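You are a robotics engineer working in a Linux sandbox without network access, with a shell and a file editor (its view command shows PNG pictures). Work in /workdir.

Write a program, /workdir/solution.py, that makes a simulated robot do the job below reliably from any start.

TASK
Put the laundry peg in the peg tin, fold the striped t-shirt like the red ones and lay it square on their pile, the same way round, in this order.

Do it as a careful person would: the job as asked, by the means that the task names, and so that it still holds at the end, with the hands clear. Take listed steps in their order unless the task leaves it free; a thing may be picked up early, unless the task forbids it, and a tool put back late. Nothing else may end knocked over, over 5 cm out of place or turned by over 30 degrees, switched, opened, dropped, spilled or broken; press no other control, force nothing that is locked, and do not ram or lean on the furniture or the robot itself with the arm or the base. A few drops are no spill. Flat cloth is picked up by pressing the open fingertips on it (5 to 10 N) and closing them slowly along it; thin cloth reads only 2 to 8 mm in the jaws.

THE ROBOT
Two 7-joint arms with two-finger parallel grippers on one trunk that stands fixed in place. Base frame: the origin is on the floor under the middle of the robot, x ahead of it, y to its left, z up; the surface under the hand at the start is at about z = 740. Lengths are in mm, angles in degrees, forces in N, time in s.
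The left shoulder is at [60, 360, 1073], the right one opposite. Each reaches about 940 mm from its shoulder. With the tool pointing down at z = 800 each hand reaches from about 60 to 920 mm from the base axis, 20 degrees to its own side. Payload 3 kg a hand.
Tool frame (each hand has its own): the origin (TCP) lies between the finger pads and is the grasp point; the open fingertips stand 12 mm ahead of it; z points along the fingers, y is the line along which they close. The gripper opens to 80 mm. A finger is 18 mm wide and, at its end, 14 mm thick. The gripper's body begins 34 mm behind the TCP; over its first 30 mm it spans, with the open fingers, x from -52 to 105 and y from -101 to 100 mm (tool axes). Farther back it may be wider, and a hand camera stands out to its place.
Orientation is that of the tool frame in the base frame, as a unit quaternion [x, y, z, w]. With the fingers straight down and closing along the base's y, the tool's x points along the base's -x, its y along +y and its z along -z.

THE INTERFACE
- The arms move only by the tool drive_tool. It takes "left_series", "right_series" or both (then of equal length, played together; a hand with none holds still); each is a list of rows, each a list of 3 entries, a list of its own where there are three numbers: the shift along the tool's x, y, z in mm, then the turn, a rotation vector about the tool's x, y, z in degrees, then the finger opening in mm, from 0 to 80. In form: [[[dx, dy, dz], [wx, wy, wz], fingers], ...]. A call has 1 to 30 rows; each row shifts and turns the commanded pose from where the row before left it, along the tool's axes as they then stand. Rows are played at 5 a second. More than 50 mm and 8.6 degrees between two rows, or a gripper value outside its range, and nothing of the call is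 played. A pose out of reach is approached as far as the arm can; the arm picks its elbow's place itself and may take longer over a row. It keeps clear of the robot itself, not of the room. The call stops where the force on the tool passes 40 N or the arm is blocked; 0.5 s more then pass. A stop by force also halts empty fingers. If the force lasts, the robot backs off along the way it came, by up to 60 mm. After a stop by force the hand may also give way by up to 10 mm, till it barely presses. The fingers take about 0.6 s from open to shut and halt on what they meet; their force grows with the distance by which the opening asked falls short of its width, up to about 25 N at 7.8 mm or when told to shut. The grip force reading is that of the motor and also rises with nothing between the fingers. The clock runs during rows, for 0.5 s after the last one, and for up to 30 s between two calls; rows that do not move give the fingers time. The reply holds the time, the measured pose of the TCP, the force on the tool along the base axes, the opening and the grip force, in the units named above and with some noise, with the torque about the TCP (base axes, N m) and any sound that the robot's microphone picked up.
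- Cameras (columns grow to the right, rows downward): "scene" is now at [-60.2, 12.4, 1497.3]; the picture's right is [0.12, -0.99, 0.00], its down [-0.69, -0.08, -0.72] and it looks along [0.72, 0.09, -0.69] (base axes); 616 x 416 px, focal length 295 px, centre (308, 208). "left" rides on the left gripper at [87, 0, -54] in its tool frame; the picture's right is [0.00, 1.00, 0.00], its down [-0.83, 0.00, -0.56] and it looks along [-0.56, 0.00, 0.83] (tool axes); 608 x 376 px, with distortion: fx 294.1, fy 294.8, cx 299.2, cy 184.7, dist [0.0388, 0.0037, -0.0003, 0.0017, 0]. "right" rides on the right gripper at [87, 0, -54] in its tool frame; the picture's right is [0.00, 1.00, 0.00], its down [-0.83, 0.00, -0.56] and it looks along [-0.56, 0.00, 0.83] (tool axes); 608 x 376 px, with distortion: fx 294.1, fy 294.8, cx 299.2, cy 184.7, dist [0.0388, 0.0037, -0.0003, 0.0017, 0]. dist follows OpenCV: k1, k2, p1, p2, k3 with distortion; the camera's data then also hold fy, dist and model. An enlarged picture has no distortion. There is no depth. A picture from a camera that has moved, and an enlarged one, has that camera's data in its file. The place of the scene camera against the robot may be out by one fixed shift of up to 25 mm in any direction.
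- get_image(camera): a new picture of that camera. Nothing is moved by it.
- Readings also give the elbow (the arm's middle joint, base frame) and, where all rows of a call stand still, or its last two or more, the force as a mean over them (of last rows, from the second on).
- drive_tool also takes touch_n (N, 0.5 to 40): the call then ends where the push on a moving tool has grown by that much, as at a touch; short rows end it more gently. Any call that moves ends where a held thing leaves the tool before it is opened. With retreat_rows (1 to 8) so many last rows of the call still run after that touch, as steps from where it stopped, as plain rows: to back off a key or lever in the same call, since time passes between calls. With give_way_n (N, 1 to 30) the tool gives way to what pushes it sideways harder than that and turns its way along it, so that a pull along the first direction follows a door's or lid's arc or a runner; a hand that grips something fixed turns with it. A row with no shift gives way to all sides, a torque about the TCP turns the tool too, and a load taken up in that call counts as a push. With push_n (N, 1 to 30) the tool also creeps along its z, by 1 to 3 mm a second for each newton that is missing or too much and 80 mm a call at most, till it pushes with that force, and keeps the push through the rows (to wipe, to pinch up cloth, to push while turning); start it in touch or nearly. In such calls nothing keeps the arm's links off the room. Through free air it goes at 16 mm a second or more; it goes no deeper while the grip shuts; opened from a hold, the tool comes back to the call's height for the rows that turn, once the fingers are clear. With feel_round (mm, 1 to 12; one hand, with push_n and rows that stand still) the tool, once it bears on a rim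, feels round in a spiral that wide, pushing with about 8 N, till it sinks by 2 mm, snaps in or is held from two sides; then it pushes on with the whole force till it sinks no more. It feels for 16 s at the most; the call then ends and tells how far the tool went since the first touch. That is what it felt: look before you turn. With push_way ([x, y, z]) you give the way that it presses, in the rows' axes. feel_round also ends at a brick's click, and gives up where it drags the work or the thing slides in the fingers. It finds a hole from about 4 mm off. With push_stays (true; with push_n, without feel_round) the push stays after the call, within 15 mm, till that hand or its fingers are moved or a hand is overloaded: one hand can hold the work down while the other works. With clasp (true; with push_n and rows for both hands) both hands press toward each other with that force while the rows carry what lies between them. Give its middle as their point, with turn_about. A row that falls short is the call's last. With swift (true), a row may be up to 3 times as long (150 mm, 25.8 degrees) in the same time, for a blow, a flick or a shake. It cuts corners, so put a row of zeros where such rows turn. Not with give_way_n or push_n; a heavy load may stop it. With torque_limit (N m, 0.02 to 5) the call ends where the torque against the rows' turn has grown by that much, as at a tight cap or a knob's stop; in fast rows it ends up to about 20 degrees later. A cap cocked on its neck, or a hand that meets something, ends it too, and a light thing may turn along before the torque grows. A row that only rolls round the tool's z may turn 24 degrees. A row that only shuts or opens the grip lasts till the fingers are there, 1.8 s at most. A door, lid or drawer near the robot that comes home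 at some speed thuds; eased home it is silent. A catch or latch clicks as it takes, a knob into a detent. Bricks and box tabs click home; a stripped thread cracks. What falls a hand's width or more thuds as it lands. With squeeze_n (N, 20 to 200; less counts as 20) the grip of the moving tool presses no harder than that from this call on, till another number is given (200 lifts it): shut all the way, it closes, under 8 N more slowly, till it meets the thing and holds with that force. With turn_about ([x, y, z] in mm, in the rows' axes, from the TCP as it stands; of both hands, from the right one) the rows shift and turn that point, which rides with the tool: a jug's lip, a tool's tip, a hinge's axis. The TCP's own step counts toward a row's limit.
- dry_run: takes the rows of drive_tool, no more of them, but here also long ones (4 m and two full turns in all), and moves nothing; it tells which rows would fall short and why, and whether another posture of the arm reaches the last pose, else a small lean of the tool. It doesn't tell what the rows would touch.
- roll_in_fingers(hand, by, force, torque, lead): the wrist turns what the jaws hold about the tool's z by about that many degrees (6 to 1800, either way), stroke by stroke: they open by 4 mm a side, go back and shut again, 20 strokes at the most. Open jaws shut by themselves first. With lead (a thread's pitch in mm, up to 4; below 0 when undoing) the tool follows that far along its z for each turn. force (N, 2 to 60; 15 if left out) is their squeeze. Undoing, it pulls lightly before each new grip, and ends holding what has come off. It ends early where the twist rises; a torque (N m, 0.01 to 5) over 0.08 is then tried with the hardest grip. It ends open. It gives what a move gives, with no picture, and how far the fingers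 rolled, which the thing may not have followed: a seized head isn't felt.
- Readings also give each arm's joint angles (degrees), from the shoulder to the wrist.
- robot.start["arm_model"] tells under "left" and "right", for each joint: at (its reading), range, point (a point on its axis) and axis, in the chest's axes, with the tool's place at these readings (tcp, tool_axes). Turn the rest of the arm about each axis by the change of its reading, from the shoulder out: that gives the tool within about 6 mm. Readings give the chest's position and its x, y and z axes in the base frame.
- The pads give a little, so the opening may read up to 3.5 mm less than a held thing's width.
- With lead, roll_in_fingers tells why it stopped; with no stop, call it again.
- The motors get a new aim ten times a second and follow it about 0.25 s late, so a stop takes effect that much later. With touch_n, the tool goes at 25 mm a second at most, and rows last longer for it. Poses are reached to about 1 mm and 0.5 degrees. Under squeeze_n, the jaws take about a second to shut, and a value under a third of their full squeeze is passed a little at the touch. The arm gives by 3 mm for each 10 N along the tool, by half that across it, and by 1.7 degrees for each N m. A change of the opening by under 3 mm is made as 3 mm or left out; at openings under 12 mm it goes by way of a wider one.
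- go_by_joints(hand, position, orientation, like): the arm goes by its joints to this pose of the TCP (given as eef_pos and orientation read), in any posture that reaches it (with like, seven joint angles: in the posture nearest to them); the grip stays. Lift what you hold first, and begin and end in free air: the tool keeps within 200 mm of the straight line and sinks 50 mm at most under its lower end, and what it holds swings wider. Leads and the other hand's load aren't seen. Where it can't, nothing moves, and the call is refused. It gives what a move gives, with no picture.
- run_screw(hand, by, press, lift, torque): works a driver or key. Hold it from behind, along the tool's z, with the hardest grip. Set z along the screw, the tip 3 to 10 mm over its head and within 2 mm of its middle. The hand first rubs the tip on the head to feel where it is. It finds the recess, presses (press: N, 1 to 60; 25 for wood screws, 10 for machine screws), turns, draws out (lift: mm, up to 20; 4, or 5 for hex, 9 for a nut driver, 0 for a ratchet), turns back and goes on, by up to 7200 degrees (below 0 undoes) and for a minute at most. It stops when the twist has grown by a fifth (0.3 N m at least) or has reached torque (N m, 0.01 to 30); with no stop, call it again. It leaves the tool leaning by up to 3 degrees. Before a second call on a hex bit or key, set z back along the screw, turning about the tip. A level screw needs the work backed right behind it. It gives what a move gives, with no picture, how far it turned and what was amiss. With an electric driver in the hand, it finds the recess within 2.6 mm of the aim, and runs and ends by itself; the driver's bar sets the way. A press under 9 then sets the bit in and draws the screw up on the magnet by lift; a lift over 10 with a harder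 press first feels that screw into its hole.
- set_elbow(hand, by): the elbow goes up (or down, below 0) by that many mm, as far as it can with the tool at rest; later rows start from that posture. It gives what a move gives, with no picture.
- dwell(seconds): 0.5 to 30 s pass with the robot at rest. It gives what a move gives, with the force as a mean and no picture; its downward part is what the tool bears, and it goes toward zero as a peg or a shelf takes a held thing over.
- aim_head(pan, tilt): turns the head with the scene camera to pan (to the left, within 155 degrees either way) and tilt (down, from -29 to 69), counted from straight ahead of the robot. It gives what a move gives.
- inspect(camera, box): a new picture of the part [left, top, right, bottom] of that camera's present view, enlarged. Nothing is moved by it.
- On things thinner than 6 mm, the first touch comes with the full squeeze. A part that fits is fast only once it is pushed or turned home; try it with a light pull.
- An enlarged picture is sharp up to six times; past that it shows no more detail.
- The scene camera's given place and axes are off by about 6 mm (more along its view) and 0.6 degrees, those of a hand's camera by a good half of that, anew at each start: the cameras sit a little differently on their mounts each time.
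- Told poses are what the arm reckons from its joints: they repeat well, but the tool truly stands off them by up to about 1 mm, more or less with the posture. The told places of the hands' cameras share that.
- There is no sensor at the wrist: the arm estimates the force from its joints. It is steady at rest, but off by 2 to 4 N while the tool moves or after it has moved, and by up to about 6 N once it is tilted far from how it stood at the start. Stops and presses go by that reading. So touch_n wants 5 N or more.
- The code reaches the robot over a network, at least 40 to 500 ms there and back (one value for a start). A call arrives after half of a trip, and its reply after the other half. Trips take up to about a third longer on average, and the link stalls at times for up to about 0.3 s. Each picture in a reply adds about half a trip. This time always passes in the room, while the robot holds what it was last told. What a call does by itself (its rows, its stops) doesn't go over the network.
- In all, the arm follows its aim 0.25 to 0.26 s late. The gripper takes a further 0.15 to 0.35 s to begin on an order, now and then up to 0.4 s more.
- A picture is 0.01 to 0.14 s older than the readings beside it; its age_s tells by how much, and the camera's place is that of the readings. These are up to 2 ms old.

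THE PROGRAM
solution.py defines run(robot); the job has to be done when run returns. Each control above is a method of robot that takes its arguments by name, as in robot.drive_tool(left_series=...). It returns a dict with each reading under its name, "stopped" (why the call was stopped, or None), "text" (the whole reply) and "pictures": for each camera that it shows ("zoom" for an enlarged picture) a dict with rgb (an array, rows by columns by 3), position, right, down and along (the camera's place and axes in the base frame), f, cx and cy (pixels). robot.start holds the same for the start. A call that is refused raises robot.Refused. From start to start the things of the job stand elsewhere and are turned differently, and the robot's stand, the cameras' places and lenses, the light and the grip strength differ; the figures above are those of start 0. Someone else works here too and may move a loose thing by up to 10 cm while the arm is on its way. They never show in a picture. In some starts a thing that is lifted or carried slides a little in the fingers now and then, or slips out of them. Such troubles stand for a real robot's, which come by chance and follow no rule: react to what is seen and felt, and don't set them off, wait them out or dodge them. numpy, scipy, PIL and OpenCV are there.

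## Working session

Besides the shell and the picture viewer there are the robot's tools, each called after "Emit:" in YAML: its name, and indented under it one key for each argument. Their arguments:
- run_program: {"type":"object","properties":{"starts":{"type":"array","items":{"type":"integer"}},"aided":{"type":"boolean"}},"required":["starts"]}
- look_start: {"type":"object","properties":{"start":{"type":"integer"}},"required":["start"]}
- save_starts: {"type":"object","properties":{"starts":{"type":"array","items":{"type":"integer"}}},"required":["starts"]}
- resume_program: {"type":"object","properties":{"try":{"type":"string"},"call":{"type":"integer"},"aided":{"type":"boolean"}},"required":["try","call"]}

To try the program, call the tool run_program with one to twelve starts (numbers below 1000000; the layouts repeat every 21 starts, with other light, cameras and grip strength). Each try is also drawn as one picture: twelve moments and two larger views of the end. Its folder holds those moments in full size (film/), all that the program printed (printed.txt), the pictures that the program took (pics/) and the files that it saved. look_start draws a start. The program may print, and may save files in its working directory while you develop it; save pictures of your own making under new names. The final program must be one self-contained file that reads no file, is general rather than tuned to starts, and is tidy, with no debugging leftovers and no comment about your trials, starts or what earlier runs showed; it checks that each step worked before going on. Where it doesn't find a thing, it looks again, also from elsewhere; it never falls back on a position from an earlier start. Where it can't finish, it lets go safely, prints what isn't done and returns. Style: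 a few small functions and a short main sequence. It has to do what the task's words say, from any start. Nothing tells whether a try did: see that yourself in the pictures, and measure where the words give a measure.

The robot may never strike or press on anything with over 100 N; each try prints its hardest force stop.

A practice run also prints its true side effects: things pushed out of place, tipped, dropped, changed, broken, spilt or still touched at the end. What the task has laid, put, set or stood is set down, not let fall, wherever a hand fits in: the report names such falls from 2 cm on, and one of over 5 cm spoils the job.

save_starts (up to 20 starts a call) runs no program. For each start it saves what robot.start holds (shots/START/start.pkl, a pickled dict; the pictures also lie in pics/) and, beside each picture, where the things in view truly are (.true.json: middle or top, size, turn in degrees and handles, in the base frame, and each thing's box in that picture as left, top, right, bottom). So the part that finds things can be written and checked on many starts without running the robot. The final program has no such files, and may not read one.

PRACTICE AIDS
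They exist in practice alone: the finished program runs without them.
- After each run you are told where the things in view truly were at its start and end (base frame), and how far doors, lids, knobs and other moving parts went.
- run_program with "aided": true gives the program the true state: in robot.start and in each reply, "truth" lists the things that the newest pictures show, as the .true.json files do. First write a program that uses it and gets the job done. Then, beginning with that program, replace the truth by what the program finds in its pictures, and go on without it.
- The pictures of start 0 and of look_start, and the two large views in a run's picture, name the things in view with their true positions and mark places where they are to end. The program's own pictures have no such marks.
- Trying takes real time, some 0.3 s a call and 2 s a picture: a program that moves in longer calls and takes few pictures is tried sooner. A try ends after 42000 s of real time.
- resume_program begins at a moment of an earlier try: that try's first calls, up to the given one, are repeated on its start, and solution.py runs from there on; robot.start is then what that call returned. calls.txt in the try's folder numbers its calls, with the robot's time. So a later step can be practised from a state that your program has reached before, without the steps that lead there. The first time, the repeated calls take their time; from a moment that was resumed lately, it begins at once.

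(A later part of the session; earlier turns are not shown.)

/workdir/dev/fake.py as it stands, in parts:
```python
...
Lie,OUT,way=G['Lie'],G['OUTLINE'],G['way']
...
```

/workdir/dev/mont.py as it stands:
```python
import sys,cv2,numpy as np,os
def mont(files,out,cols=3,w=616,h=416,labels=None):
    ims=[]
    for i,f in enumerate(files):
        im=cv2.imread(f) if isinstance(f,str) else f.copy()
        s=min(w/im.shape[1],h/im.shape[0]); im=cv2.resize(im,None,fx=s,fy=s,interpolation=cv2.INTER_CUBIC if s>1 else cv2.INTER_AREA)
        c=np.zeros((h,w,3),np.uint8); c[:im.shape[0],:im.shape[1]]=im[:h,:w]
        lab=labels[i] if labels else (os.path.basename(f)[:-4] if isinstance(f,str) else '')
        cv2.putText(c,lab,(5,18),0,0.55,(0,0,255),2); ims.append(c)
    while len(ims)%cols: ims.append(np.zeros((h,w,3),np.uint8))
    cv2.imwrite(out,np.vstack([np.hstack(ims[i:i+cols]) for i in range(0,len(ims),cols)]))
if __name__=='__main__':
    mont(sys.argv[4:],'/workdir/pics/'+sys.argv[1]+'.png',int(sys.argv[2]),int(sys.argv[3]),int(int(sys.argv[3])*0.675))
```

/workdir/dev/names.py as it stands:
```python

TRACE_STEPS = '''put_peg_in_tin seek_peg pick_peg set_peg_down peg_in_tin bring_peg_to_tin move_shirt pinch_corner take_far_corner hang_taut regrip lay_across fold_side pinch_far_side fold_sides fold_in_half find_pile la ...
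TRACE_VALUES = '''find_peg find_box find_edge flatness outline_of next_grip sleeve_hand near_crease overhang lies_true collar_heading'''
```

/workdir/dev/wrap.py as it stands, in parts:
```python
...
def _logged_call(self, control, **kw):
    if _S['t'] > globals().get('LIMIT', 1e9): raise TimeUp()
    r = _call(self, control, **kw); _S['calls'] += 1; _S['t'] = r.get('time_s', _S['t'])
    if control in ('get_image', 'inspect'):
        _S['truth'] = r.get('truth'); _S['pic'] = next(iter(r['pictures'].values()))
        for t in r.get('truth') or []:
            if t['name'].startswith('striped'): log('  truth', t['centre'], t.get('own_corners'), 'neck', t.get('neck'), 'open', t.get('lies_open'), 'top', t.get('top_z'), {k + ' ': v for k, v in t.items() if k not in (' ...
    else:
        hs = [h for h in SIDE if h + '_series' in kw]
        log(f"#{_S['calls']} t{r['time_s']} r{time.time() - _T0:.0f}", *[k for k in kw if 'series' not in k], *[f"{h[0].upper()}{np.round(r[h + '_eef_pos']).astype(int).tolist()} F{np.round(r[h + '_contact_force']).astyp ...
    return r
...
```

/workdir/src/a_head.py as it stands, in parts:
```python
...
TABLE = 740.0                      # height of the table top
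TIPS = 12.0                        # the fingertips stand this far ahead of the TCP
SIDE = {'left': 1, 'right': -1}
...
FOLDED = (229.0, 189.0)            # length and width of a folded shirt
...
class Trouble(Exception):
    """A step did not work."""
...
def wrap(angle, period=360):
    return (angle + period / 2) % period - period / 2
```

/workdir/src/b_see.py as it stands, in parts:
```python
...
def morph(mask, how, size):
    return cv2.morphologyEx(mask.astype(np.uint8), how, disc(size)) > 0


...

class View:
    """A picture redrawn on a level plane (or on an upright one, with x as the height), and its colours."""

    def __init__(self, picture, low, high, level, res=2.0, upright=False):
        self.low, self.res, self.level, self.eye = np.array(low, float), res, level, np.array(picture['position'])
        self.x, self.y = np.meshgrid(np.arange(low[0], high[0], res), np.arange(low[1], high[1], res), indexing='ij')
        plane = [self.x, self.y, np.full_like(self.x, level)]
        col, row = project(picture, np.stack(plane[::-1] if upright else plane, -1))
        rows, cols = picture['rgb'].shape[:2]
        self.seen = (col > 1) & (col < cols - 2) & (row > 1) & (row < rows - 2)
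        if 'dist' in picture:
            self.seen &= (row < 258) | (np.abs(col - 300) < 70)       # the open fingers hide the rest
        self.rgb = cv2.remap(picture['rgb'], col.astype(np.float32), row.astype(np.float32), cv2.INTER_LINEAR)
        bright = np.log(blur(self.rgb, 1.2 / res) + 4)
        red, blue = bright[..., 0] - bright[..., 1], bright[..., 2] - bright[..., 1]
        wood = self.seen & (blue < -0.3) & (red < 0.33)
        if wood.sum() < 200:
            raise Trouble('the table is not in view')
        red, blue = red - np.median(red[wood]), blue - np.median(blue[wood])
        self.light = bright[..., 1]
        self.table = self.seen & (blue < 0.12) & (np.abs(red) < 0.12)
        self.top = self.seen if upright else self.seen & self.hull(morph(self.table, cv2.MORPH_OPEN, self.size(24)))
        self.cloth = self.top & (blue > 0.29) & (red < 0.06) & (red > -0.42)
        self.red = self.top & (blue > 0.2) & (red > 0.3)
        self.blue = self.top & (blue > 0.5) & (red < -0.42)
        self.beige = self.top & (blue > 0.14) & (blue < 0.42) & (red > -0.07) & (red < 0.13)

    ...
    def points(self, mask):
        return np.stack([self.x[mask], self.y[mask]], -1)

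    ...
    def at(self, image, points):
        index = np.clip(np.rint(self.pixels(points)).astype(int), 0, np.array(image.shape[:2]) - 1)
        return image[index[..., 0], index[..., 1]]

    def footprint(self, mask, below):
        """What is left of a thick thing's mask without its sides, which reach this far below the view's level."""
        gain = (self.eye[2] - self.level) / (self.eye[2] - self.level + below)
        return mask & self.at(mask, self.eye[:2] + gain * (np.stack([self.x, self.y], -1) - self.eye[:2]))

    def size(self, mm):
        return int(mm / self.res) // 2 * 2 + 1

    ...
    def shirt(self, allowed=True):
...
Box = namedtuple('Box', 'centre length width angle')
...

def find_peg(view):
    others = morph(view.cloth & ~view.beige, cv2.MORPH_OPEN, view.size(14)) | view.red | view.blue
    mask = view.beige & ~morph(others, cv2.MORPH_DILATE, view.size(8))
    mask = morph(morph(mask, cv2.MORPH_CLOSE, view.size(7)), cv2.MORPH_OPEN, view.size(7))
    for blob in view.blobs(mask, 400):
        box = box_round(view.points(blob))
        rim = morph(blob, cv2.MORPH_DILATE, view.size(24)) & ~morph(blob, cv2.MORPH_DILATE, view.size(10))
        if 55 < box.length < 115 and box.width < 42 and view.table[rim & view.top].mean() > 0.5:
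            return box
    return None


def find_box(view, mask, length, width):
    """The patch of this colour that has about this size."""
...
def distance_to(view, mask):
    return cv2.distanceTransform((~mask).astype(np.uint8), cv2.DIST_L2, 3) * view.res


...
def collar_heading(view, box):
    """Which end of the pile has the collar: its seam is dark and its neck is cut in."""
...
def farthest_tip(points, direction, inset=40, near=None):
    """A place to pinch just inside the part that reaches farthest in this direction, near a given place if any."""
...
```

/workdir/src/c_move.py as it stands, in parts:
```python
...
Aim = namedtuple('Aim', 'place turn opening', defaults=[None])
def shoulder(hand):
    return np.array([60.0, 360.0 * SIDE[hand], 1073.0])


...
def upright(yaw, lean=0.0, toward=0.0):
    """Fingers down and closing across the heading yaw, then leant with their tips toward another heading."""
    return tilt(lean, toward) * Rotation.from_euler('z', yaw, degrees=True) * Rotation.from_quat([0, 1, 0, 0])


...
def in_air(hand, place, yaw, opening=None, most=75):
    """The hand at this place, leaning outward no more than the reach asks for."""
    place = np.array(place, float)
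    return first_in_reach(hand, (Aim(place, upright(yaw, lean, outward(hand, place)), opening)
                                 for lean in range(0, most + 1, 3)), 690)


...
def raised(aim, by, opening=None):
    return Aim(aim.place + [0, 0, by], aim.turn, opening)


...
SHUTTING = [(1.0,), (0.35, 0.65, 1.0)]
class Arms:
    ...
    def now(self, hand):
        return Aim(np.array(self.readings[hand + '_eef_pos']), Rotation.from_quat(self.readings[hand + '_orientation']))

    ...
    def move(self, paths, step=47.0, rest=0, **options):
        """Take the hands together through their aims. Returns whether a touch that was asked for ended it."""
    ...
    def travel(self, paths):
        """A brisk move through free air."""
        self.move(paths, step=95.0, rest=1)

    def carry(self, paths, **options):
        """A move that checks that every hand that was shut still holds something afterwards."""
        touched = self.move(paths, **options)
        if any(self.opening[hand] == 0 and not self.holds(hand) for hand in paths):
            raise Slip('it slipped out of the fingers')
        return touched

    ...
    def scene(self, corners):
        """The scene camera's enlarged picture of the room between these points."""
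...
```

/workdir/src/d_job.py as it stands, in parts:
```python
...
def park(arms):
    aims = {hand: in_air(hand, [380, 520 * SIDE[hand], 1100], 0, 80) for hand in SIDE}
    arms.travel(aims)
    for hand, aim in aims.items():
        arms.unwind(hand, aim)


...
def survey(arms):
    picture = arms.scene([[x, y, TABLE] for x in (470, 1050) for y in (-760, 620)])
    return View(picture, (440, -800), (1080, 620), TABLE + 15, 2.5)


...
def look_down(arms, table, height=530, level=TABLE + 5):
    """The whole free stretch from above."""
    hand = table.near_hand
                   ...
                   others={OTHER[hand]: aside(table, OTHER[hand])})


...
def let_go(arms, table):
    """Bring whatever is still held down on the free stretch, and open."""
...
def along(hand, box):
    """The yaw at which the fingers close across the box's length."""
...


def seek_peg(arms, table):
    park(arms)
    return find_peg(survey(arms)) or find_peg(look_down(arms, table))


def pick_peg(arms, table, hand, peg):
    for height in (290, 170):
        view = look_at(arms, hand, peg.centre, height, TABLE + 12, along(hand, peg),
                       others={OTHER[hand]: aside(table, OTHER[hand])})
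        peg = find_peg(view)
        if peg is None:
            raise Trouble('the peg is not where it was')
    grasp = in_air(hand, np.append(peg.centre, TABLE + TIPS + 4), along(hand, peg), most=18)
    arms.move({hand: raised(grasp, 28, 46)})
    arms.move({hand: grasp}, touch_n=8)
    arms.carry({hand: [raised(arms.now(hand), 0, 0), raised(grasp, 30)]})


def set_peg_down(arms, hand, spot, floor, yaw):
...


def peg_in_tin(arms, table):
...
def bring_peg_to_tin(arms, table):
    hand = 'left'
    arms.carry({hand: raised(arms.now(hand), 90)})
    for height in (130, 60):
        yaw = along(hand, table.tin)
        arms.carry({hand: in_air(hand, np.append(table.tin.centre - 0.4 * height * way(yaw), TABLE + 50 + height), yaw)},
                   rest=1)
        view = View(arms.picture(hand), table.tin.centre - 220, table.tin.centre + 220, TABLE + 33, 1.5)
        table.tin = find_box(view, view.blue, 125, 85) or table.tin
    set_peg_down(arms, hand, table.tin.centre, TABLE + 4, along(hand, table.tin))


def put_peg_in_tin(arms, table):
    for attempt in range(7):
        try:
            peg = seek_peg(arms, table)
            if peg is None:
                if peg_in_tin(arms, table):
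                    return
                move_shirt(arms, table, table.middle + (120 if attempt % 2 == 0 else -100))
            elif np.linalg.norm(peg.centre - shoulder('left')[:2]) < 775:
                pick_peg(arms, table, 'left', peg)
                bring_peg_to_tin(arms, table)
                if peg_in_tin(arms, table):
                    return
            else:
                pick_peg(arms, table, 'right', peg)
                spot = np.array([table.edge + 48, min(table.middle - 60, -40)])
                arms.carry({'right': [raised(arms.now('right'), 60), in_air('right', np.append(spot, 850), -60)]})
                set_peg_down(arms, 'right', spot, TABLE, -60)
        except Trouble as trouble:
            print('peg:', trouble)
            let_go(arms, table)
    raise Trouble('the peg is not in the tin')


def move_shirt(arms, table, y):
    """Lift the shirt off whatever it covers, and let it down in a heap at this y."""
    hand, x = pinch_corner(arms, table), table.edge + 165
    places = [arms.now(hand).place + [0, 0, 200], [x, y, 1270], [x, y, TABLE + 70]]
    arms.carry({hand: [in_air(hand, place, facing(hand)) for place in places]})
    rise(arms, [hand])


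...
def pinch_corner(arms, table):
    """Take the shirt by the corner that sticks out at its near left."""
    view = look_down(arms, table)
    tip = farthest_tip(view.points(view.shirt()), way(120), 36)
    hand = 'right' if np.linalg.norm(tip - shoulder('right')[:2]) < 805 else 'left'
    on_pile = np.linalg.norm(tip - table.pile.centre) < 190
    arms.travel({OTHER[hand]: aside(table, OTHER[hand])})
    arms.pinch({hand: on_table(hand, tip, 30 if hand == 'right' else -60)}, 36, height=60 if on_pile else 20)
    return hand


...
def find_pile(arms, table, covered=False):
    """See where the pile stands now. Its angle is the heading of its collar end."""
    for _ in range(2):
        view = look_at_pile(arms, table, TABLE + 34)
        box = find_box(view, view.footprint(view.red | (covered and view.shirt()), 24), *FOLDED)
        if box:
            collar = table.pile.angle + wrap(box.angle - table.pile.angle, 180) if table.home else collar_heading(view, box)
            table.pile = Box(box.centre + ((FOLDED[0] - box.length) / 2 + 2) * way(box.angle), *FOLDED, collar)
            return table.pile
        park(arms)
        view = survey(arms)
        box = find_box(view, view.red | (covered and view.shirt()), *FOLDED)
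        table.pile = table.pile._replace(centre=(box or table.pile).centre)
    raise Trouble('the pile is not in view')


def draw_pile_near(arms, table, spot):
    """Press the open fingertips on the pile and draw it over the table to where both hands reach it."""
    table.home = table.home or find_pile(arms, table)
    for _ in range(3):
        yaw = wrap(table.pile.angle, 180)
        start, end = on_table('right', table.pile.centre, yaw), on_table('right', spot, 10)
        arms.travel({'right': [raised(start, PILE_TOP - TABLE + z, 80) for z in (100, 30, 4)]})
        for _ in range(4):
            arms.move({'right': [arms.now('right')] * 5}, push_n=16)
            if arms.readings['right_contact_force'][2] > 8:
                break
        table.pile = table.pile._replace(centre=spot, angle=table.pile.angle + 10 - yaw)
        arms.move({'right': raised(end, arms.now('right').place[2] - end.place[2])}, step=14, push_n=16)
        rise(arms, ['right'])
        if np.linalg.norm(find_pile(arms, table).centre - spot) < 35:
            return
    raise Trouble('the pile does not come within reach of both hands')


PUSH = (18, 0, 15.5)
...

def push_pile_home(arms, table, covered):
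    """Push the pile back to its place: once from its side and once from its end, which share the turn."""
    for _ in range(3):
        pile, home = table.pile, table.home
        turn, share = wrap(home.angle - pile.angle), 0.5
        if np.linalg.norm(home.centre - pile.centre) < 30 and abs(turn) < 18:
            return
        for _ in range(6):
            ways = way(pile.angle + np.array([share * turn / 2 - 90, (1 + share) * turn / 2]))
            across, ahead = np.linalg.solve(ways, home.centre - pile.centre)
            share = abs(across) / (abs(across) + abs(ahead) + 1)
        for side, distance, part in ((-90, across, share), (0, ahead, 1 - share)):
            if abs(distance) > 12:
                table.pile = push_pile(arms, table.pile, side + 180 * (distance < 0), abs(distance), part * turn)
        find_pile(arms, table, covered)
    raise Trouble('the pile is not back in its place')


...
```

```bash
cd /workdir; cat dev/fake.py; cat > dev/t_peg.py <<'EOF'
import sys, glob, pickle, numpy as np
exec(open('/workdir/src/a_head.py').read() + open('/workdir/src/b_see.py').read())
for p in sorted(glob.glob(sys.argv[1])):
    pic, a, k, truth = pickle.load(open(p, 'rb'))
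    try: view = View(pic, *a, **k)
    except Trouble: continue
    if view.res > 1.6: continue
    peg = find_peg(view)
    if peg is None: print(p, 'none'); continue
    room = distance_to(view, morph(view.cloth & ~view.beige, cv2.MORPH_OPEN, view.size(14)))
    print(p[5:], peg.centre.round(), view.at(room, peg.centre + np.outer([-30, 30], way(peg.angle + 90))).round())
EOF
python3 dev/t_peg.py 'runs/0[12][0-9]_*/v*pick_peg.pkl' | awk '{print}' | tail -90
```

```text
"""Kinematic stand-in with painted pictures: catches plain bugs, checks reach and clearance."""
import pickle,sys,json,os,numpy as np,cv2,inspect
from scipy.spatial.transform import Rotation as Rot
N=int(sys.argv[1])
os.makedirs(f'/tmp/f_start{N}',exist_ok=True); os.chdir(f'/tmp/f_start{N}')
G={'__name__':'s'}; exec(compile(open('/workdir/solution.py').read(),'/workdir/solution.py','exec'),G)
Lie,OUT,way=G['Lie'],G['OUTLINE'],G['way']
def inside(P,poly):
    poly=np.array(poly,float); m=np.zeros(P.shape[:-1],bool)
    for a,b in zip(poly,np.roll(poly,1,0)):
        m^=((a[1]>P[...,1])!=(b[1]>P[...,1]))&(P[...,0]<(b[0]-a[0])*(P[...,1]-a[1])/(b[1]-a[1]+1e-9)+a[0])
    return m
def rect(l,w): return [(-w/2,-l/2),(w/2,-l/2),(w/2,l/2),(-w/2,l/2)]
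class Fake:
    class Refused(Exception): pass
    def __init__(s,n):
        s.start=pickle.load(open(f'/workdir/shots/{n}/start.pkl','rb'))
        T=json.load(open(f'/workdir/shots/{n}/pics/000_scene.true.json'))['things']
        s.st=dict(s.start); s.cams=dict(s.start['pictures']); s.count={}
        g=lambda k,d: np.array(([t['centre'][:2] for t in T if t['name'].startswith(k)] or [d])[0],float)
        s.heap=g('striped',0); s.tin=g('peg tin',(740,150)); s.pile=g('folded',(780,s.tin[1]-730)); s.peg=g('laundry',0); s.edge=s.tin[0]-226
        s.pa=[15,-28,33][n%3]; s.covered=False; s.pegheld=None; s.worst={}; s.front=n not in (0,6,13,19)
    def where(s): return [f.function for f in inspect.stack(0)]
    def drive_tool(s,**kw):
        W=[w for w in s.where() if w in G['TRACE_STEPS'].split()]; w=W[0] if W else '-'
        for h in('left','right'):
            rows=kw.get(h+'_series')
            if not rows: continue
            assert len(rows)<=30; n=len(rows)
            p=np.array(s.st[h+'_eef_pos']);R=Rot.from_quat(s.st[h+'_orientation'])
            if 'touch_n' in kw and w=='hang_taut':
                want=510 if s.count.get('hang_taut',0)==0 else 350; yc=s.yc0; p[1]=yc+G['SIDE'][h]*want/2; rows=[]; g=0
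            elif w=='hang_taut': s.yc0=(s.st['left_eef_pos'][1]+s.st['right_eef_pos'][1])/2 if h=='left' else s.yc0
            for d,r,g in rows:
                k=3 if kw.get('swift') else 1
                assert np.linalg.norm(d)<=50*k and np.linalg.norm(r)<=8.6*k and 0<=g<=80,(d,r,g)
                p=p+R.apply(d);R=R*Rot.from_rotvec(r,degrees=True)
                Q=p+R.apply([[x,y,-34] for x,y in((-30,100),(30,100),(-30,-100),(30,-100),(-52,0),(105,45),(105,-45))]); low=Q[Q[:,0]>s.edge-5,2].min(initial=9999)
                a=s.worst.setdefault(w,[0,9999]); a[0]=max(a[0],G['stretch'](h,G['Aim'](p,R))); a[1]=min(a[1],low)
            if 'push_n' in kw: p[2]=757 if w!='draw_pile_near' else 788; s.st[h+'_contact_force']=[0,0,kw['push_n']]
            if w=='draw_pile_near' and 'push_n' in kw: s.pile=p[:2].copy(); s.pa=G['heading'](-R.apply([1,0,0]))
            if w=='carry_to_pile': s.covered=True
            if 'pick_peg' in W and g==0: s.pegheld=h
            if s.pegheld==h: s.peg=p[:2].copy()
            if s.pegheld==h and g>0: s.pegheld=None
            s.st[h+'_eef_pos']=p.round(1).tolist();s.st[h+'_orientation']=R.as_quat().tolist();s.st[h+'_width']=max(g,3);s.st[h+'_grasp_force']=25*(g==0)
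        if w=='hang_taut' and 'touch_n' not in kw: s.yc0=(s.st['left_eef_pos'][1]+s.st['right_eef_pos'][1])/2
        s.st['time_s']=round(s.st['time_s']+n*0.2+0.7,1); s.st['pictures']={}
        return dict(s.st)
    def paint(s,c):
        H,Wd=c['rgb'].shape[:2]; u,v=np.meshgrid((np.arange(Wd)-c['cx'])/c['f'],(np.arange(H)-c['cy'])/c['f'])
        d=u[...,None]*c['right']+v[...,None]*c['down']+np.array(c['along']); o=np.array(c['position'])
        at=lambda z:(o+d*((z-o[2])/np.minimum(d[...,2:],-1e-3)))[...,:2]
        im=np.zeros((H,Wd,3),np.uint8); im[:]=(110,75,60); P=at(740)
        im[(P[...,0]>s.edge)&(P[...,0]<1300)&(P[...,1]<s.tin[1]+290)&(P[...,1]>s.tin[1]-1100)]=(170,148,70)
        im[inside(Lie(s.tin,0).own(at(773)),rect(125,85))]=(30,70,110)
        O=Lie(s.pile,s.pa).own(at(776)); im[inside(O,rect(229,189))]=(150,70,66); im[(np.abs(np.hypot(O[...,0],O[...,1]-110)-55)<5)&(O[...,1]<108)]=(110,50,46)
        if not s.pegheld: im[inside(Lie(s.peg,20).own(at(752)),rect(80,14))]=(200,172,118)
        W=s.where(); w=[x for x in W if x in G['TRACE_STEPS'].split()]; w=w[0] if w else '-'; k=s.count[w]=s.count.get(w,0)+1
        def cloth(Q,poly,heart=False,yoke=325):
            m=inside(Q,poly); im[m]=(170,170,165); im[m&(Q[...,1]%24<9)&(Q[...,1]<yoke)]=(80,84,100)
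            if heart: im[np.hypot(Q[...,0]-50,Q[...,1]-280)<13]=(190,80,75)
        L,R=(np.array(s.st[h+'_eef_pos']) for h in('left','right')); yc=s.tin[1]-330; c_=1 if yc>0 else -1; P=at(745)
        flat=lambda x:Lie((s.edge+x,yc-220*c_),90*c_+3)
        sl='left' if c_>0 else 'right'
        def origami(S,span,ends,heart):
            h=G['Hang'].__new__(G['Hang']); h.span=span
            for side in (1,-1):
                Q=h.own(np.array(ends,float),S.reshape(-1,2),side).reshape(S.shape); Q[S[...,1]<0]=9999; cloth(Q,OUT,heart)
        diag=[(-140,390),(140,20)][::c_]; sideh=[(170,350),(137,18)][::c_]
        if w=='take_far_corner':
            A=L if s.st['left_width']<10 else R; sg=np.sign(A[1]-yc); l=420
            cloth(Lie(A[:2],-90*sg).own(P),[(0,0),(70,l-70),(0,l),(-70,l-70)],yoke=999)
        elif w=='hang_taut':
            X=o+d*((L[0]-o[0])/d[...,:1]); s.Ly=L[1]
            origami(np.stack([L[1]-X[...,1],L[2]-X[...,2]],-1),L[1]-R[1],diag if k==1 else sideh,k>2)
        elif w=='regrip': A=L if s.st['left_width']<10 else R; origami(np.stack([s.Ly-12-P[...,1],A[0]+40-P[...,0]],-1),485,diag,False)
        elif w in('lies_square','find_pile','covers_pile'):
            if s.covered: cloth(Lie(s.pile-320*way(s.pa),s.pa).own(at(796)),[(-92,205),(92,205),(92,435),(-92,435)],True)
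        elif w in('fold_sides','lay_on_pile','fold_in_half') and 'look_at_pile' not in W:
            g=G['LAID']; Q=Lie(g.origin+[4,3],g.angle+2).own(P); Q[Q[...,0]*g.far<-96]=9999
            if w!='fold_sides': Q[np.abs(Q[...,0])>96]=9999
            if w=='lay_on_pile': Q[(Q[...,1]<205) if c_>0 else (Q[...,1]>225)]=9999
            cloth(Q,OUT,yoke=999)
        elif w=='lay_on_pile': cloth(Lie(s.pile-320*way(15),15).own(at(796)),[(-92,205),(92,205),(92,435),(-92,435)],True)
        else: Q=Lie(s.heap,40).own(at(760)); cloth(Q,[110*way(a) for a in range(0,360,40)])
        return dict(c,rgb=cv2.GaussianBlur(im,(0,0),0.7))
    def get_image(s,camera):
        c=dict(s.cams[camera])
        if camera!='scene':
            R=Rot.from_quat(s.st[camera+'_orientation']); c['dist']=[0]*5
            c.update(position=s.st[camera+'_eef_pos']+R.apply([87,0,-54]),right=R.apply([0,1,0]),down=R.apply([-.829,0,-.559]),along=R.apply([-.559,0,.829]))
        s.st['time_s']+=0.3
        return dict(pictures={camera:s.paint(c) if camera!='scene' else c})
    def inspect(s,camera,box):
        c=dict(s.cams[camera]); assert box[2]>box[0] and box[3]>box[1]
        return dict(pictures={'zoom':s.paint(c)})
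    def __getattr__(s,k): return lambda **kw: dict(s.st)
_fs=G['fold_side']
def fs(arms,lie,*a): G['LAID']=lie; return _fs(arms,lie,*a)
G['fold_side']=fs
_pp=G['push_pile']
def pp(*a):
    r=_pp(*a); F.pile,F.pa=r.centre,r.angle; return r
G['push_pile']=pp
F=Fake(N); G['run'](F)
print({k:(round(a),round(b)) for k,(a,b) in F.worst.items() if a>712 or b<760})
010_start0/v05_pick_peg.pkl [ 622. -133.] [inf inf]
010_start1/v05_pick_peg.pkl [ 688. -281.] [167. 108.]
010_start1/v08_pick_peg.pkl [565. -79.] [82. 20.]
010_start10/v05_pick_peg.pkl [ 574. -138.] [inf inf]
010_start13/v05_pick_peg.pkl [ 761. -147.] [inf inf]
010_start13/v08_pick_peg.pkl [ 829. -155.] [inf inf]
010_start13/v11_pick_peg.pkl [569. -50.] [145.  84.]
010_start15/v05_pick_peg.pkl [ 839. -241.] [140.  78.]
010_start15/v08_pick_peg.pkl [565. -60.] [89. 33.]
010_start2/v05_pick_peg.pkl [ 673. -227.] [95. 64.]
010_start2/v08_pick_peg.pkl [577. -81.] [71.  8.]
010_start3/v05_pick_peg.pkl [606. -79.] [138.  82.]
010_start4/v05_pick_peg.pkl [ 665. -194.] [157. 137.]
010_start4/v08_pick_peg.pkl [565. -59.] [96. 38.]
010_start5/v05_pick_peg.pkl [ 834. -296.] [inf inf]
010_start5/v08_pick_peg.pkl [ 622. -140.] [inf inf]
010_start7/v05_pick_peg.pkl [ 662. -198.] [inf inf]
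010_start7/v08_pick_peg.pkl [569. -63.] [97. 35.]
010_start8/v05_pick_peg.pkl [ 831. -330.] [121.  61.]
010_start8/v08_pick_peg.pkl [ 571. -178.] [98. 48.]
010_start9/v05_pick_peg.pkl [ 797. -304.] [inf inf]
010_start9/v08_pick_peg.pkl [ 592. -126.] [43.  0.]
018_start0/v05_pick_peg.pkl [ 621. -133.] [inf inf]
018_start1/v05_pick_peg.pkl [ 688. -280.] [167. 108.]
018_start1/v08_pick_peg.pkl [565. -73.] [78. 20.]
018_start10/v05_pick_peg.pkl [ 575. -138.] [inf inf]
018_start11/v05_pick_peg.pkl [ 725. -220.] [165. 103.]
018_start11/v08_pick_peg.pkl [565. -68.] [inf inf]
018_start14/v05_pick_peg.pkl [ 627. -140.] [132.  92.]
018_start15/v05_pick_peg.pkl [ 839. -241.] [140.  79.]
018_start15/v08_pick_peg.pkl [564. -59.] [89. 34.]
018_start17/v05_pick_peg.pkl [ 764. -309.] [116.  82.]
018_start17/v08_pick_peg.pkl [564. -83.] [125.  79.]
018_start20/v05_pick_peg.pkl [ 582. -174.] [140.  88.]
018_start3/v05_pick_peg.pkl [607. -79.] [139.  82.]
018_start5/v05_pick_peg.pkl [ 834. -296.] [inf inf]
018_start5/v08_pick_peg.pkl [ 622. -134.] [106.  44.]
018_start8/v05_pick_peg.pkl [ 831. -330.] [122.  60.]
018_start8/v08_pick_peg.pkl [ 570. -170.] [97. 53.]
018_start9/v05_pick_peg.pkl [ 797. -304.] [inf inf]
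018_start9/v08_pick_peg.pkl [571. -73.] [48. 11.]
019_start21/v05_pick_peg.pkl [ 622. -126.] [inf inf]
019_start22/v05_pick_peg.pkl [ 692. -283.] [166. 108.]
019_start22/v08_pick_peg.pkl [571. -77.] [73. 11.]
019_start22/v11_pick_peg.pkl [570. -78.] [75. 14.]
019_start23/v05_pick_peg.pkl [ 670. -228.] [inf inf]
019_start23/v08_pick_peg.pkl [ 672. -232.] [97. 66.]
019_start23/v11_pick_peg.pkl [ 564. -114.] [93. 49.]
019_start24/v05_pick_peg.pkl [604. -84.] [137.  80.]
019_start25/v05_pick_peg.pkl [ 663. -196.] [154. 132.]
019_start25/v08_pick_peg.pkl [562. -61.] [96. 37.]
019_start28/v05_pick_peg.pkl [ 666. -204.] [160. 104.]
019_start28/v08_pick_peg.pkl [565. -57.] [104.  43.]
019_start30/v05_pick_peg.pkl [ 797. -303.] [inf inf]
019_start30/v08_pick_peg.pkl [572. -89.] [46.  8.]
019_start31/v05_pick_peg.pkl [ 578. -137.] [inf inf]
019_start32/v05_pick_peg.pkl [ 730. -218.] [165. 102.]
019_start32/v08_pick_peg.pkl [569. -55.] [54.  0.]
019_start34/v05_pick_peg.pkl [ 756. -153.] [inf inf]
019_start34/v08_pick_peg.pkl [568. -44.] [145.  84.]
019_start36/v05_pick_peg.pkl [ 836. -239.] [135.  73.]
019_start36/v08_pick_peg.pkl [569. -56.] [85. 29.]
019_start37/v05_pick_peg.pkl [ 615. -135.] [inf inf]
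021_start106/v05_pick_peg.pkl [ 687. -283.] [180. 121.]
021_start106/v08_pick_peg.pkl [ 562. -111.] [94. 32.]
021_start108/v05_pick_peg.pkl [604. -78.] [136.  80.]
021_start110/v05_pick_peg.pkl [ 832. -293.] [inf inf]
021_start110/v08_pick_peg.pkl [ 620. -113.] [99. 37.]
021_start111/v09_pick_peg.pkl [714. -53.] [84. 26.]
021_start113/v05_pick_peg.pkl [ 827. -315.] [120.  58.]
021_start113/v08_pick_peg.pkl [ 569. -152.] [101.  58.]
021_start115/v05_pick_peg.pkl [ 576. -136.] [inf inf]
021_start115/v08_pick_peg.pkl [ 573. -196.] [inf inf]
021_start117/v06_pick_peg.pkl [ 742. -309.] [100.  38.]
021_start117/v10_pick_peg.pkl [ 568. -180.] [40.  0.]
021_start119/v05_pick_peg.pkl [ 618. -147.] [124.  85.]
021_start122/v05_pick_peg.pkl [ 762. -306.] [116.  84.]
021_start122/v08_pick_peg.pkl [566. -69.] [126.  76.]
021_start124/v05_pick_peg.pkl [655. -74.] [157. 105.]
021_start125/v05_pick_peg.pkl [ 573. -175.] [136.  86.]<string>:227: RuntimeWarning: overflow encountered in multiply
```

```bash
cd /workdir; python3 - <<'EOF'
import re
p='src/b_see.py'; s=open(p).read()
s=s.replace('''def find_peg(view):
    others = morph(view.cloth & ~view.beige, cv2.MORPH_OPEN, view.size(14)) | view.red | view.blue
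    mask = view.beige & ~morph(others, cv2.MORPH_DILATE, view.size(8))
''','''def larger_things(view):
    return morph(view.cloth & ~view.beige, cv2.MORPH_OPEN, view.size(14)) | view.red | view.blue


def find_peg(view):
    mask = view.beige & ~morph(larger_things(view), cv2.MORPH_DILATE, view.size(8))
''')
s=s.replace('''    return cv2.distanceTransform((~mask).astype(np.uint8), cv2.DIST_L2, 3) * view.res
''','''    return np.minimum(cv2.distanceTransform((~mask).astype(np.uint8), cv2.DIST_L2, 3), 9999) * view.res
''')
s=s.replace('''        self.red = self.top & (blue > 0.2) & (red > 0.3)
''','''        self.red = self.seen & (distance_to(self, self.top) < 60) & (blue > 0.2) & (red > 0.3)
''')
# move distance_to before View
m=re.search(r'def distance_to\(view, mask\):\n.*?\n\n\n',s,re.S); s=s.replace(m.group(),'')
s=s.replace('class View:',m.group()+'class View:')
open(p,'w').write(s)
EOF
cat > dev/t_spot.py <<'EOF'
import sys, glob, pickle, numpy as np
exec(open('/workdir/src/a_head.py').read() + open('/workdir/src/b_see.py').read()+ open('/workdir/src/c_move.py').read())
seen=set()
for p in sorted(glob.glob(sys.argv[1])):
    n=int(p.split('start')[1].split('/')[0])%21
    if n in seen: continue
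    seen.add(n)
    pic, a, k, truth = pickle.load(open(p, 'rb'))
    view = View(pic, *a, **k)
    edge=564 if n in (5,6) else 514
    room = distance_to(view, morph(larger_things(view), cv2.MORPH_OPEN, 3))
    spots = view.points(view.x > edge + 45)
    reach = np.maximum(*(np.linalg.norm(spots - shoulder(hand)[:2], axis=1) + 15 * SIDE[hand] for hand in SIDE))
    score = np.minimum(view.at(room, spots), 130) - 0.05 * reach - 999 * (reach > 775)
    s=spots[np.argmax(score)]
    print(n, s, view.at(room,s).round(), [t['centre'] for t in truth if t['name'].startswith('striped')])
EOF
python3 dev/t_spot.py 'runs/0[12][0-9]_*/v03_seek_peg.pkl'
```

```text
0 [560.   12.5] 131.0 [[801.0, 102.0, 762.0]]
1 [ 560. -210.] 129.0 [[721.0, -50.0, 762.0]]
10 [560. 165.] 130.0 [[762.0, -1.0, 762.0]]
13 [560. -45.] 130.0 [[767.0, 52.0, 762.0]]
15 [560.  137.5] 130.0 [[737.0, -70.0, 762.0]]
2 [560. 145.] 131.0 [[708.0, -57.0, 762.0]]
3 [560.  -92.5] 131.0 [[737.0, 79.0, 762.0]]
4 [ 560.  -162.5] 124.0 [[689.0, 44.0, 762.0]]
5 [610. 110.] 130.0 [[782.0, -70.0, 762.0]]
7 [ 560. -145.] 130.0 [[735.0, 8.0, 762.0]]
8 [560.  45.] 128.0 [[753.0, -155.0, 762.0]]
9 [560.  142.5] 119.0 [[702.0, -75.0, 762.0]]
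11 [ 560.  -182.5] 130.0 [[686.0, 9.0, 762.0]]
14 [ 560.  -137.5] 130.0 [[722.0, 32.0, 762.0]]
17 [560.  25.] 134.0 [[777.0, -111.0, 762.0]]
20 [560.  25.] 154.0 [[798.0, -118.0, 762.0]]
16 [ 560. -155.] 130.0 [[692.0, 26.0, 762.0]]
6 [ 610. -130.] 116.0 [[731.0, 33.0, 763.0]]
12 [560.   67.5] 128.0 [[686.0, -159.0, 762.0]]
19 [560.  25.] 134.0 [[781.0, 111.0, 762.0]]
```

```bash
cd /workdir; python3 - <<'EOF'
p='src/d_job.py'; s=open(p).read()
def rep(a,b):
    global s
    assert s.count(a)==1,(s.count(a),a)
    s=s.replace(a,b)
rep('''def seek_peg(arms, table):
    park(arms)
    return find_peg(survey(arms)) or find_peg(look_down(arms, table))


def pick_peg(arms, table, hand, peg):
    for height''','''def free_spot(view, table):
    """A place on the table that both hands reach, well clear of everything."""
    room = distance_to(view, morph(larger_things(view), cv2.MORPH_OPEN, 3))
    spots = view.points(view.x > table.edge + 45)
    reach = np.maximum(*(np.linalg.norm(spots - shoulder(hand)[:2], axis=1) + 15 * SIDE[hand] for hand in SIDE))
    return spots[np.argmax(np.minimum(view.at(room, spots), 120) - 0.05 * reach - 999 * (reach > 775))]


def pick_peg(arms, table, hand, peg):
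    """Returns False, with the peg untouched, if the fingers would land on the shirt."""
    for height''')
rep('''    grasp = in_air(hand, np.append(peg.centre, TABLE + TIPS + 4), along(hand, peg), most=18)
''','''    if view.at(distance_to(view, larger_things(view) & view.cloth), peg.centre + np.outer([-30, 30], way(peg.angle + 90))).min() < 10:
        return False
    grasp = in_air(hand, np.append(peg.centre, TABLE + TIPS + 4), along(hand, peg), most=18)
''')
rep('''    arms.carry({hand: [raised(arms.now(hand), 0, 0), raised(grasp, 30)]})
''','''    arms.carry({hand: [raised(arms.now(hand), 0, 0), raised(grasp, 30), raised(grasp, 115)]})
    return True
''')
rep('''    hand = 'left'
    arms.carry({hand: raised(arms.now(hand), 90)})
''','''    hand = 'left'
''')
a=s.index('def put_peg_in_tin'); b=s.index('def move_shirt')
s=s[:a]+'''def put_peg_in_tin(arms, table):
    """Only the left hand reaches the tin: the right one brings it a peg that lies too far off."""
    for attempt in range(7):
        try:
            park(arms)
            view = survey(arms)
            peg = find_peg(view) or find_peg(look_down(arms, table))
            if peg is None and peg_in_tin(arms, table):
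                return
            hand = 'left' if peg and np.linalg.norm(peg.centre - shoulder('left')[:2]) < 775 else 'right'
            if peg is None or not pick_peg(arms, table, hand, peg):
                move_shirt(arms, table, table.middle + (120 if attempt % 2 == 0 else -100))
            elif hand == 'right':
                spot = free_spot(view, table)
                arms.carry({hand: in_air(hand, np.append(spot, TABLE + 130), 60)})
                set_peg_down(arms, hand, spot, TABLE, 60)
            else:
                bring_peg_to_tin(arms, table)
                if peg_in_tin(arms, table):
                    return
        except Trouble as trouble:
            print('peg:', trouble)
            let_go(arms, table)
    raise Trouble('the peg is not in the tin')


'''+s[b:]
rep('''    tip = farthest_tip(view.points(view.shirt()), way(120), 36)
''','''    clear_of_tin = np.hypot(view.x - table.tin.centre[0], view.y - table.tin.centre[1]) > 115
    tip = farthest_tip(view.points(view.shirt(clear_of_tin)), way(120), 36)
''')
rep('''        for _ in range(4):
            arms.move({'right': [arms.now('right')] * 5}, push_n=16)
            if arms.readings['right_contact_force'][2] > 8:
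                break
''','''        for _ in range(5):
            arms.move({'right': [arms.now('right')] * 5}, push_n=9)
            if arms.readings['right_contact_force'][2] > 5:
                break
        arms.move({'right': [arms.now('right')] * 3}, push_n=16)
''')
a=s.index('PUSH = '); b=s.index('def push_pile_home')
s=s[:a]+'''PUSH = (20, 8, 70, dict(touch_n=15))


def push_pile(arms, pile, side, distance, turn):
    """Push the pile along an arc with both fingertips at its foot; side is the push's heading against the pile's.

    Each stroke rises a little, so that the fingers don't wedge the pile against the table.
    """
    def pile_at(done):
        angle = turn * done / distance
        return pile._replace(centre=pile.centre + done * way(pile.angle + side + angle / 2), angle=pile.angle + angle)

    def aim(done, back, up=0):
        toward = pile_at(done).angle + side
        spot = pile_at(done).centre - (FOLDED[int(side % 180 != 0)] / 2 + 12 + back) * way(toward)
        return Aim(np.append(spot, TABLE + PUSH[0] + up), upright(toward, 18, toward), 80)
    arms.travel({'right': [Aim(aim(0, 30, 150).place, upright(45)), aim(0, 30, 120), aim(0, 30, 45)]})
    done, stops = 0.0, 0
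    if not arms.move({'right': aim(0, 28)}, touch_n=12):
        while done < distance - 5 and stops < 4:
            stroke = [aim(done, 5), aim(min(done + PUSH[2], distance), 0, PUSH[1])]
            stops += arms.move({'right': stroke}, step=12, **PUSH[3])
            done = min(np.linspace(done, distance, 60), key=lambda d: np.linalg.norm(aim(d, 0).place - arms.now('right').place))
    arms.travel({'right': [aim(done, 30, 10), aim(done, 35, 120), Aim(aim(done, 35, 150).place, upright(45))]})
    return pile_at(done)


'''+s[b:]
rep('''        if box:
            collar = table.pile.angle + wrap(box.angle - table.pile.angle, 180) if table.home else collar_heading(view, box)
''','''        if box:
            collar = table.pile.angle + wrap(box.angle - table.pile.angle, 90) if table.home else collar_heading(view, box)
''')
rep('''            table.pile = Box(box.centre + ((FOLDED[0] - box.length) / 2 + 2) * way(box.angle), *FOLDED, collar)
''','''            table.pile = Box(box.centre + ((FOLDED[0] - box.length) / 2 + 2) * way(wrap(collar, 180)), *FOLDED, collar)
''')
open(p,'w').write(s)
EOF
cat dev/t_pile.py; ls runs/021_start110/*.png runs/021_start111/*.png | head -50
```

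```text
import sys,glob,pickle
sys.path.insert(0,'/workdir/dev')
exec(open('/workdir/src/a_head.py').read()); exec(open('/workdir/src/b_see.py').read())
from mont import mont
ims=[]
for f in ['004_start0/pile_topz','004_start0/pile_scene']+[f'006_start{k}/flat_top' for k in (0,3,4,11)]:
    d=pickle.load(open(f'/workdir/runs/{f}.pkl','rb')); p=dict(d[0]); p.pop('dist',None)
    try: view=View(p,(520,-650),(1020,-100),774,2.0)
    except Trouble as e: print(f,e); continue
    box=find_box(view,view.footprint(view.red,24),229,189)
    u, v = Lie(box.centre, box.angle).own(np.stack([view.x, view.y], -1)).transpose(2, 0, 1)
    dark = np.maximum(0, blur(view.light, 7) - blur(view.light, 1))
    print(f,np.round(box.centre),np.round(box[1:]),[(round(float(dark[(np.abs(u) < 40) & (np.abs(sign * v - 58) < 24)].mean()),4),round(float(np.mean(~view.red[(np.abs(u) < 30) & (np.abs(sign * v - box.length / 2 + 8) < 5)])),2)) for sign in (1, -1)])
runs/021_start110/film.png
runs/021_start110/v01_.png
runs/021_start110/v02_.png
runs/021_start110/v03_seek_peg.png
runs/021_start110/v04_pick_peg.png
runs/021_start110/v05_pick_peg.png
runs/021_start110/v06_seek_peg.png
runs/021_start110/v07_pick_peg.png
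runs/021_start110/v08_pick_peg.png
runs/021_start110/v09_bring_peg_to_tin.png
runs/021_start110/v10_bring_peg_to_tin.png
runs/021_start110/v11_peg_in_tin.png
runs/021_start110/v12_find_pile.png
runs/021_start110/v13_find_pile.png
runs/021_start110/v14_find_pile.png
runs/021_start110/v15_find_pile.png
runs/021_start110/v16_find_pile.png
runs/021_start110/v17_find_pile.png
runs/021_start110/v18_find_pile.png
runs/021_start111/film.png
runs/021_start111/v01_.png
runs/021_start111/v02_.png
runs/021_start111/v03_seek_peg.png
runs/021_start111/v04_seek_peg.png
runs/021_start111/v05_peg_in_tin.png
runs/021_start111/v06_pinch_corner.png
runs/021_start111/v07_seek_peg.png
runs/021_start111/v08_pick_peg.png
runs/021_start111/v09_pick_peg.png
runs/021_start111/v10_bring_peg_to_tin.png
runs/021_start111/v11_bring_peg_to_tin.png
runs/021_start111/v12_peg_in_tin.png
runs/021_start111/v13_find_pile.png
runs/021_start111/v14_find_pile.png
runs/021_start111/v15_find_pile.png
runs/021_start111/v16_find_pile.png
runs/021_start111/v17_find_pile.png
```

```bash
cd /workdir; cat > dev/t_pile2.py <<'EOF'
import sys, glob, pickle, numpy as np
exec(open('/workdir/src/a_head.py').read() + open('/workdir/src/b_see.py').read())
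E=[]
for p in sorted(glob.glob(sys.argv[1])):
    pic, a, k, truth = pickle.load(open(p, 'rb'))
    view = View(pic, *a, **k)
    reds=[(np.array(t['centre'][:2]), wrap(t['yaw'] + 90, 180), t['centre'][2]) for t in truth if t['name'].startswith('folded')]
    if len(reds)<2: continue
    box = find_box(view, view.footprint(view.red, 24), *FOLDED)
    if not box: print(p,'none'); continue
    ang=wrap(box.angle,90); c=box.centre + ((FOLDED[0] - box.length) / 2 + 2) * way(ang)
    top=max(reds,key=lambda r:r[2]); mean=(reds[0][0]+reds[1][0])/2
    e=np.r_[c-top[0],c-mean,ang-top[1],box.length,box.width]; E.append(e)
    if np.abs(e[:2]).max()>9 or abs(e[4])>4: print(p[5:],top[0],e.round())
E=np.array(E); print(len(E),E.mean(0).round(1),E.std(0).round(1))
EOF
python3 dev/t_pile2.py 'runs/021_*/v*find_pile.pkl'
```

```text
021_start106/v12_find_pile.pkl [ 835. -435.] [-10.  -2. -10.  -6.  -0. 230. 186.]
021_start110/v16_find_pile.pkl [ 649. -510.] [  2.   7.   5.  12.  89. 216. 191.]
021_start110/v17_find_pile.pkl [ 895. -523.] [  4.   2.  11.   5. -91. 218. 194.]
021_start110/v18_find_pile.pkl [ 895. -523.] [  4.   2.  11.   4. -90. 217. 194.]
021_start111/v15_find_pile.pkl [ 666. -353.] [-10.   7.  -1.   2.   2. 237. 187.]
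021_start111/v16_find_pile.pkl [ 669. -356.] [-15.  10.  -2.   3.   2. 242. 192.]
021_start111/v17_find_pile.pkl [ 665. -355.] [  1.   4.  17.  -4.   7. 228. 196.]
61 [  0.5   0.7   1.1  -1.5  -1.2 221.9 183.1] [ 4.7  4.1  4.8  4.8 19.9  4.5  4.2]
```

```bash
cd /workdir; python3 dev/mont.py m 4 380 runs/021_start110/v13_find_pile.png runs/021_start108/v10_find_pile.png runs/021_start111/v14_find_pile.png runs/021_start125/v10_find_pile.png runs/019_start30/v33*.png runs/019_start30/v34*.png runs/019_start30/v36*.png runs/019_start36/v33*.png
```

```text
(no output)
```

View /workdir/pics/m.png

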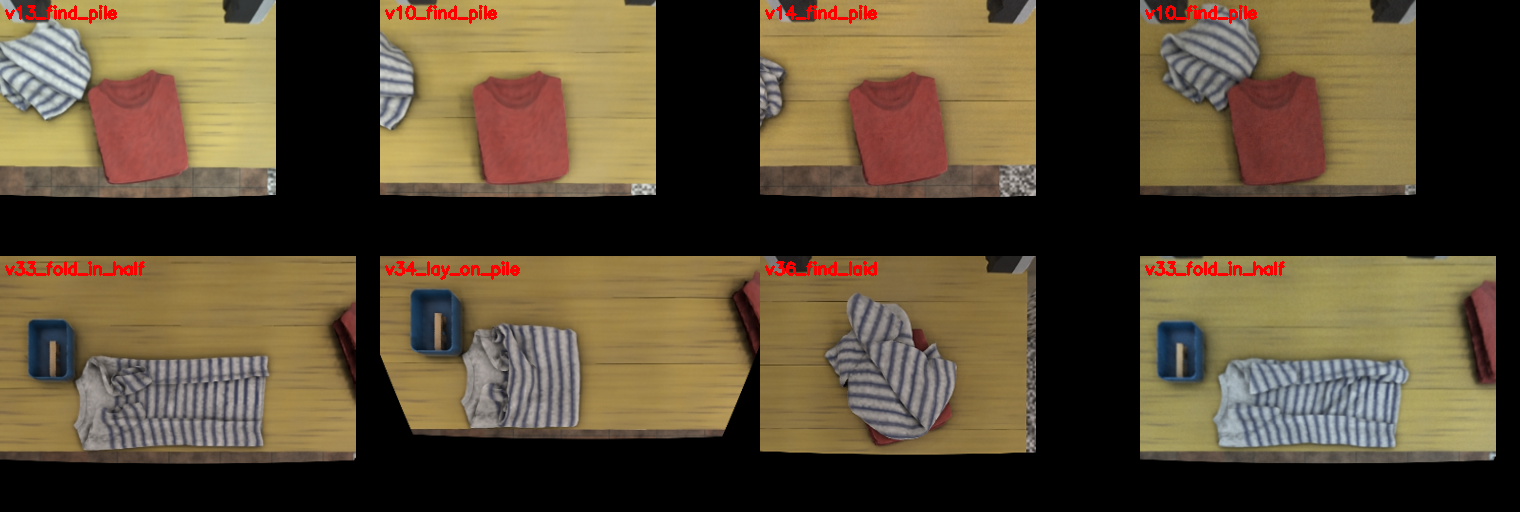

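```bash
cd /workdir; python3 - <<'EOF'
p='src/b_see.py'; s=open(p).read()
def rep(a,b):
    global s
    assert s.count(a)==1,(s.count(a),a)
    s=s.replace(a,b)
rep('''        self.cloth = self.top & (blue > 0.29) & (red < 0.06) & (red > -0.42)
        self.red = self.seen & (distance_to(self, self.top) < 60) & (blue > 0.2) & (red > 0.3)
''','''        near = self.seen & (distance_to(self, self.top) <= 55 * (level > TABLE + 30))      # the pile may overhang
        self.cloth = near & (blue > 0.29) & (red < 0.06) & (red > -0.42)
        self.red = near & (blue > 0.2) & (red > 0.3)
''')
open(p,'w').write(s)
EOF
cat > dev/x.py <<'EOF'

import os, time
_N = int(os.getcwd().split('start')[-1].split('_')[0]) if 'start' in os.getcwd() else 0
REAL = 7000
def snap(arms, corners, name):
    cv2.imwrite(f"v{_S['n']:02d}z_{name}{_S['calls']}.png", arms.scene(corners)['rgb'][..., ::-1])
_carry = Arms.carry
def _peeking(self, paths, **options):
    r = _carry(self, paths, **options)
    if _S.get('where') in ('carry_to_pile', 'fold_in_half'):
        p = self.now('right').place
        snap(self, [p + [0, y, z] for y in (-180, 330) for z in (-300, 60)], 'peek')
    return r
Arms.carry = _peeking
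_fold_in_half = fold_in_half
def fold_in_half(*a):
    global REAL
    REAL = max(REAL, min(9300, time.time() - _T0 + 2300))
    return _fold_in_half(*a)
if _N % 2: SHUTTING = [(0.35, 0.65, 1.0)] * 2
def reds():
    return [(np.round(t['centre'][:2]).astype(int).tolist(), int(wrap(t['yaw'] + 90, 180))) for t in _S['truth'] or [] if t['name'].startswith('folded')]
_fold_and_stack = fold_and_stack
def fold_and_stack(arms, table):
    global PUSH
    keep = PUSH
    try:
        for PUSH in [(20, 0, 300, dict(touch_n=15)), keep][::1 if _N % 4 < 2 else -1]:
            draw_pile_near(arms, table, np.array([min(table.edge + 122, 650), min(-330, table.pile.centre[1] + 40)]))
            push_pile_home(arms, table, False)
            print('push', PUSH[:3], np.round(np.hstack(table.home)), np.round(np.hstack(table.pile)), reds())
    except Trouble as trouble:
        print('pile test:', trouble)
    PUSH, table.home = keep, None
    _fold_and_stack(arms, table)
EOF
sed -i "s/if _S\['t'\] > globals().get('LIMIT', 1e9): raise TimeUp()/if _S['t'] > globals().get('LIMIT', 1e9) or time.time() - _T0 > globals().get('REAL', 1e9): raise TimeUp()/" dev/wrap.py
sed -i 's/put_peg_in_tin seek_peg/put_peg_in_tin/; s/find_peg find_box/find_peg free_spot find_box/' dev/names.py
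dev/build.sh dev/x.py; for n in 0 1 2 5 8 17; do python3 dev/fake.py $n 2>&1 | cut -c1-250 & done; wait; python3 dev/t_pile2.py 'runs/021_*/v*find_pile.pkl' | tail -1
```

```text
push (20, 0, 300) [ 790. -535.  229.  189.   33.] [ 793. -534.  229.  189.   33.] []
push (20, 8, 70) [ 790. -535.  229.  189.   33.] [ 793. -534.  229.  189.   33.] []
sim time 288.5
{'push_pile': (566, 760), 'fold_side': (688, 752), 'pinch_far_side': (704, 756), 'fold_in_half': (702, 728)}
push (20, 0, 300) [ 786. -501.  229.  189.   33.] [ 788. -500.  229.  189.   33.] []
push (20, 8, 70) [ 786. -501.  229.  189.   33.] [ 788. -500.  229.  189.   33.] []
sim time 286.5
{'push_pile': (553, 760), 'pinch_far_side': (702, 756), 'fold_in_half': (701, 756)}
push (20, 0, 300) [ 782. -579.  229.  189.   33.] [ 785. -578.  229.  189.   33.] []
push (20, 8, 70) [ 782. -579.  229.  189.   33.] [ 785. -578.  229.  189.   33.] []
sim time 284.7
{'push_pile': (578, 760), 'pinch_right_end': (698, 725)}
push (20, 0, 300) [ 838. -436.  229.  189.  -28.] [ 843. -439.  229.  189.  -27.] []
push (20, 8, 70) [ 838. -436.  229.  189.  -28.] [ 841. -430.  229.  189.  -27.] []
sim time 270.8
{'push_pile': (553, 760), 'pinch_far_side': (702, 756), 'fold_in_half': (701, 756)}
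push (20, 0, 300) [ 765. -340.  229.  189.   15.] [ 768. -340.  229.  189.   15.] []
push (20, 8, 70) [ 765. -340.  229.  189.   15.] [ 768. -340.  229.  189.   15.] []
sim time 262.0
{'push_pile': (552, 760)}
push (20, 8, 70) [ 775. -420.  229.  189.   33.] [ 778. -419.  229.  189.   33.] []
push (20, 0, 300) [ 775. -420.  229.  189.   33.] [ 778. -419.  229.  189.   33.] []
sim time 280.5
{'push_pile': (552, 760), 'pinch_far_side': (702, 760), 'fold_in_half': (701, 760)}
61 [  0.5   0.7   1.1  -1.5  -1.2 221.9 183.1] [ 4.7  4.1  4.8  4.8 19.9  4.5  4.2]
```

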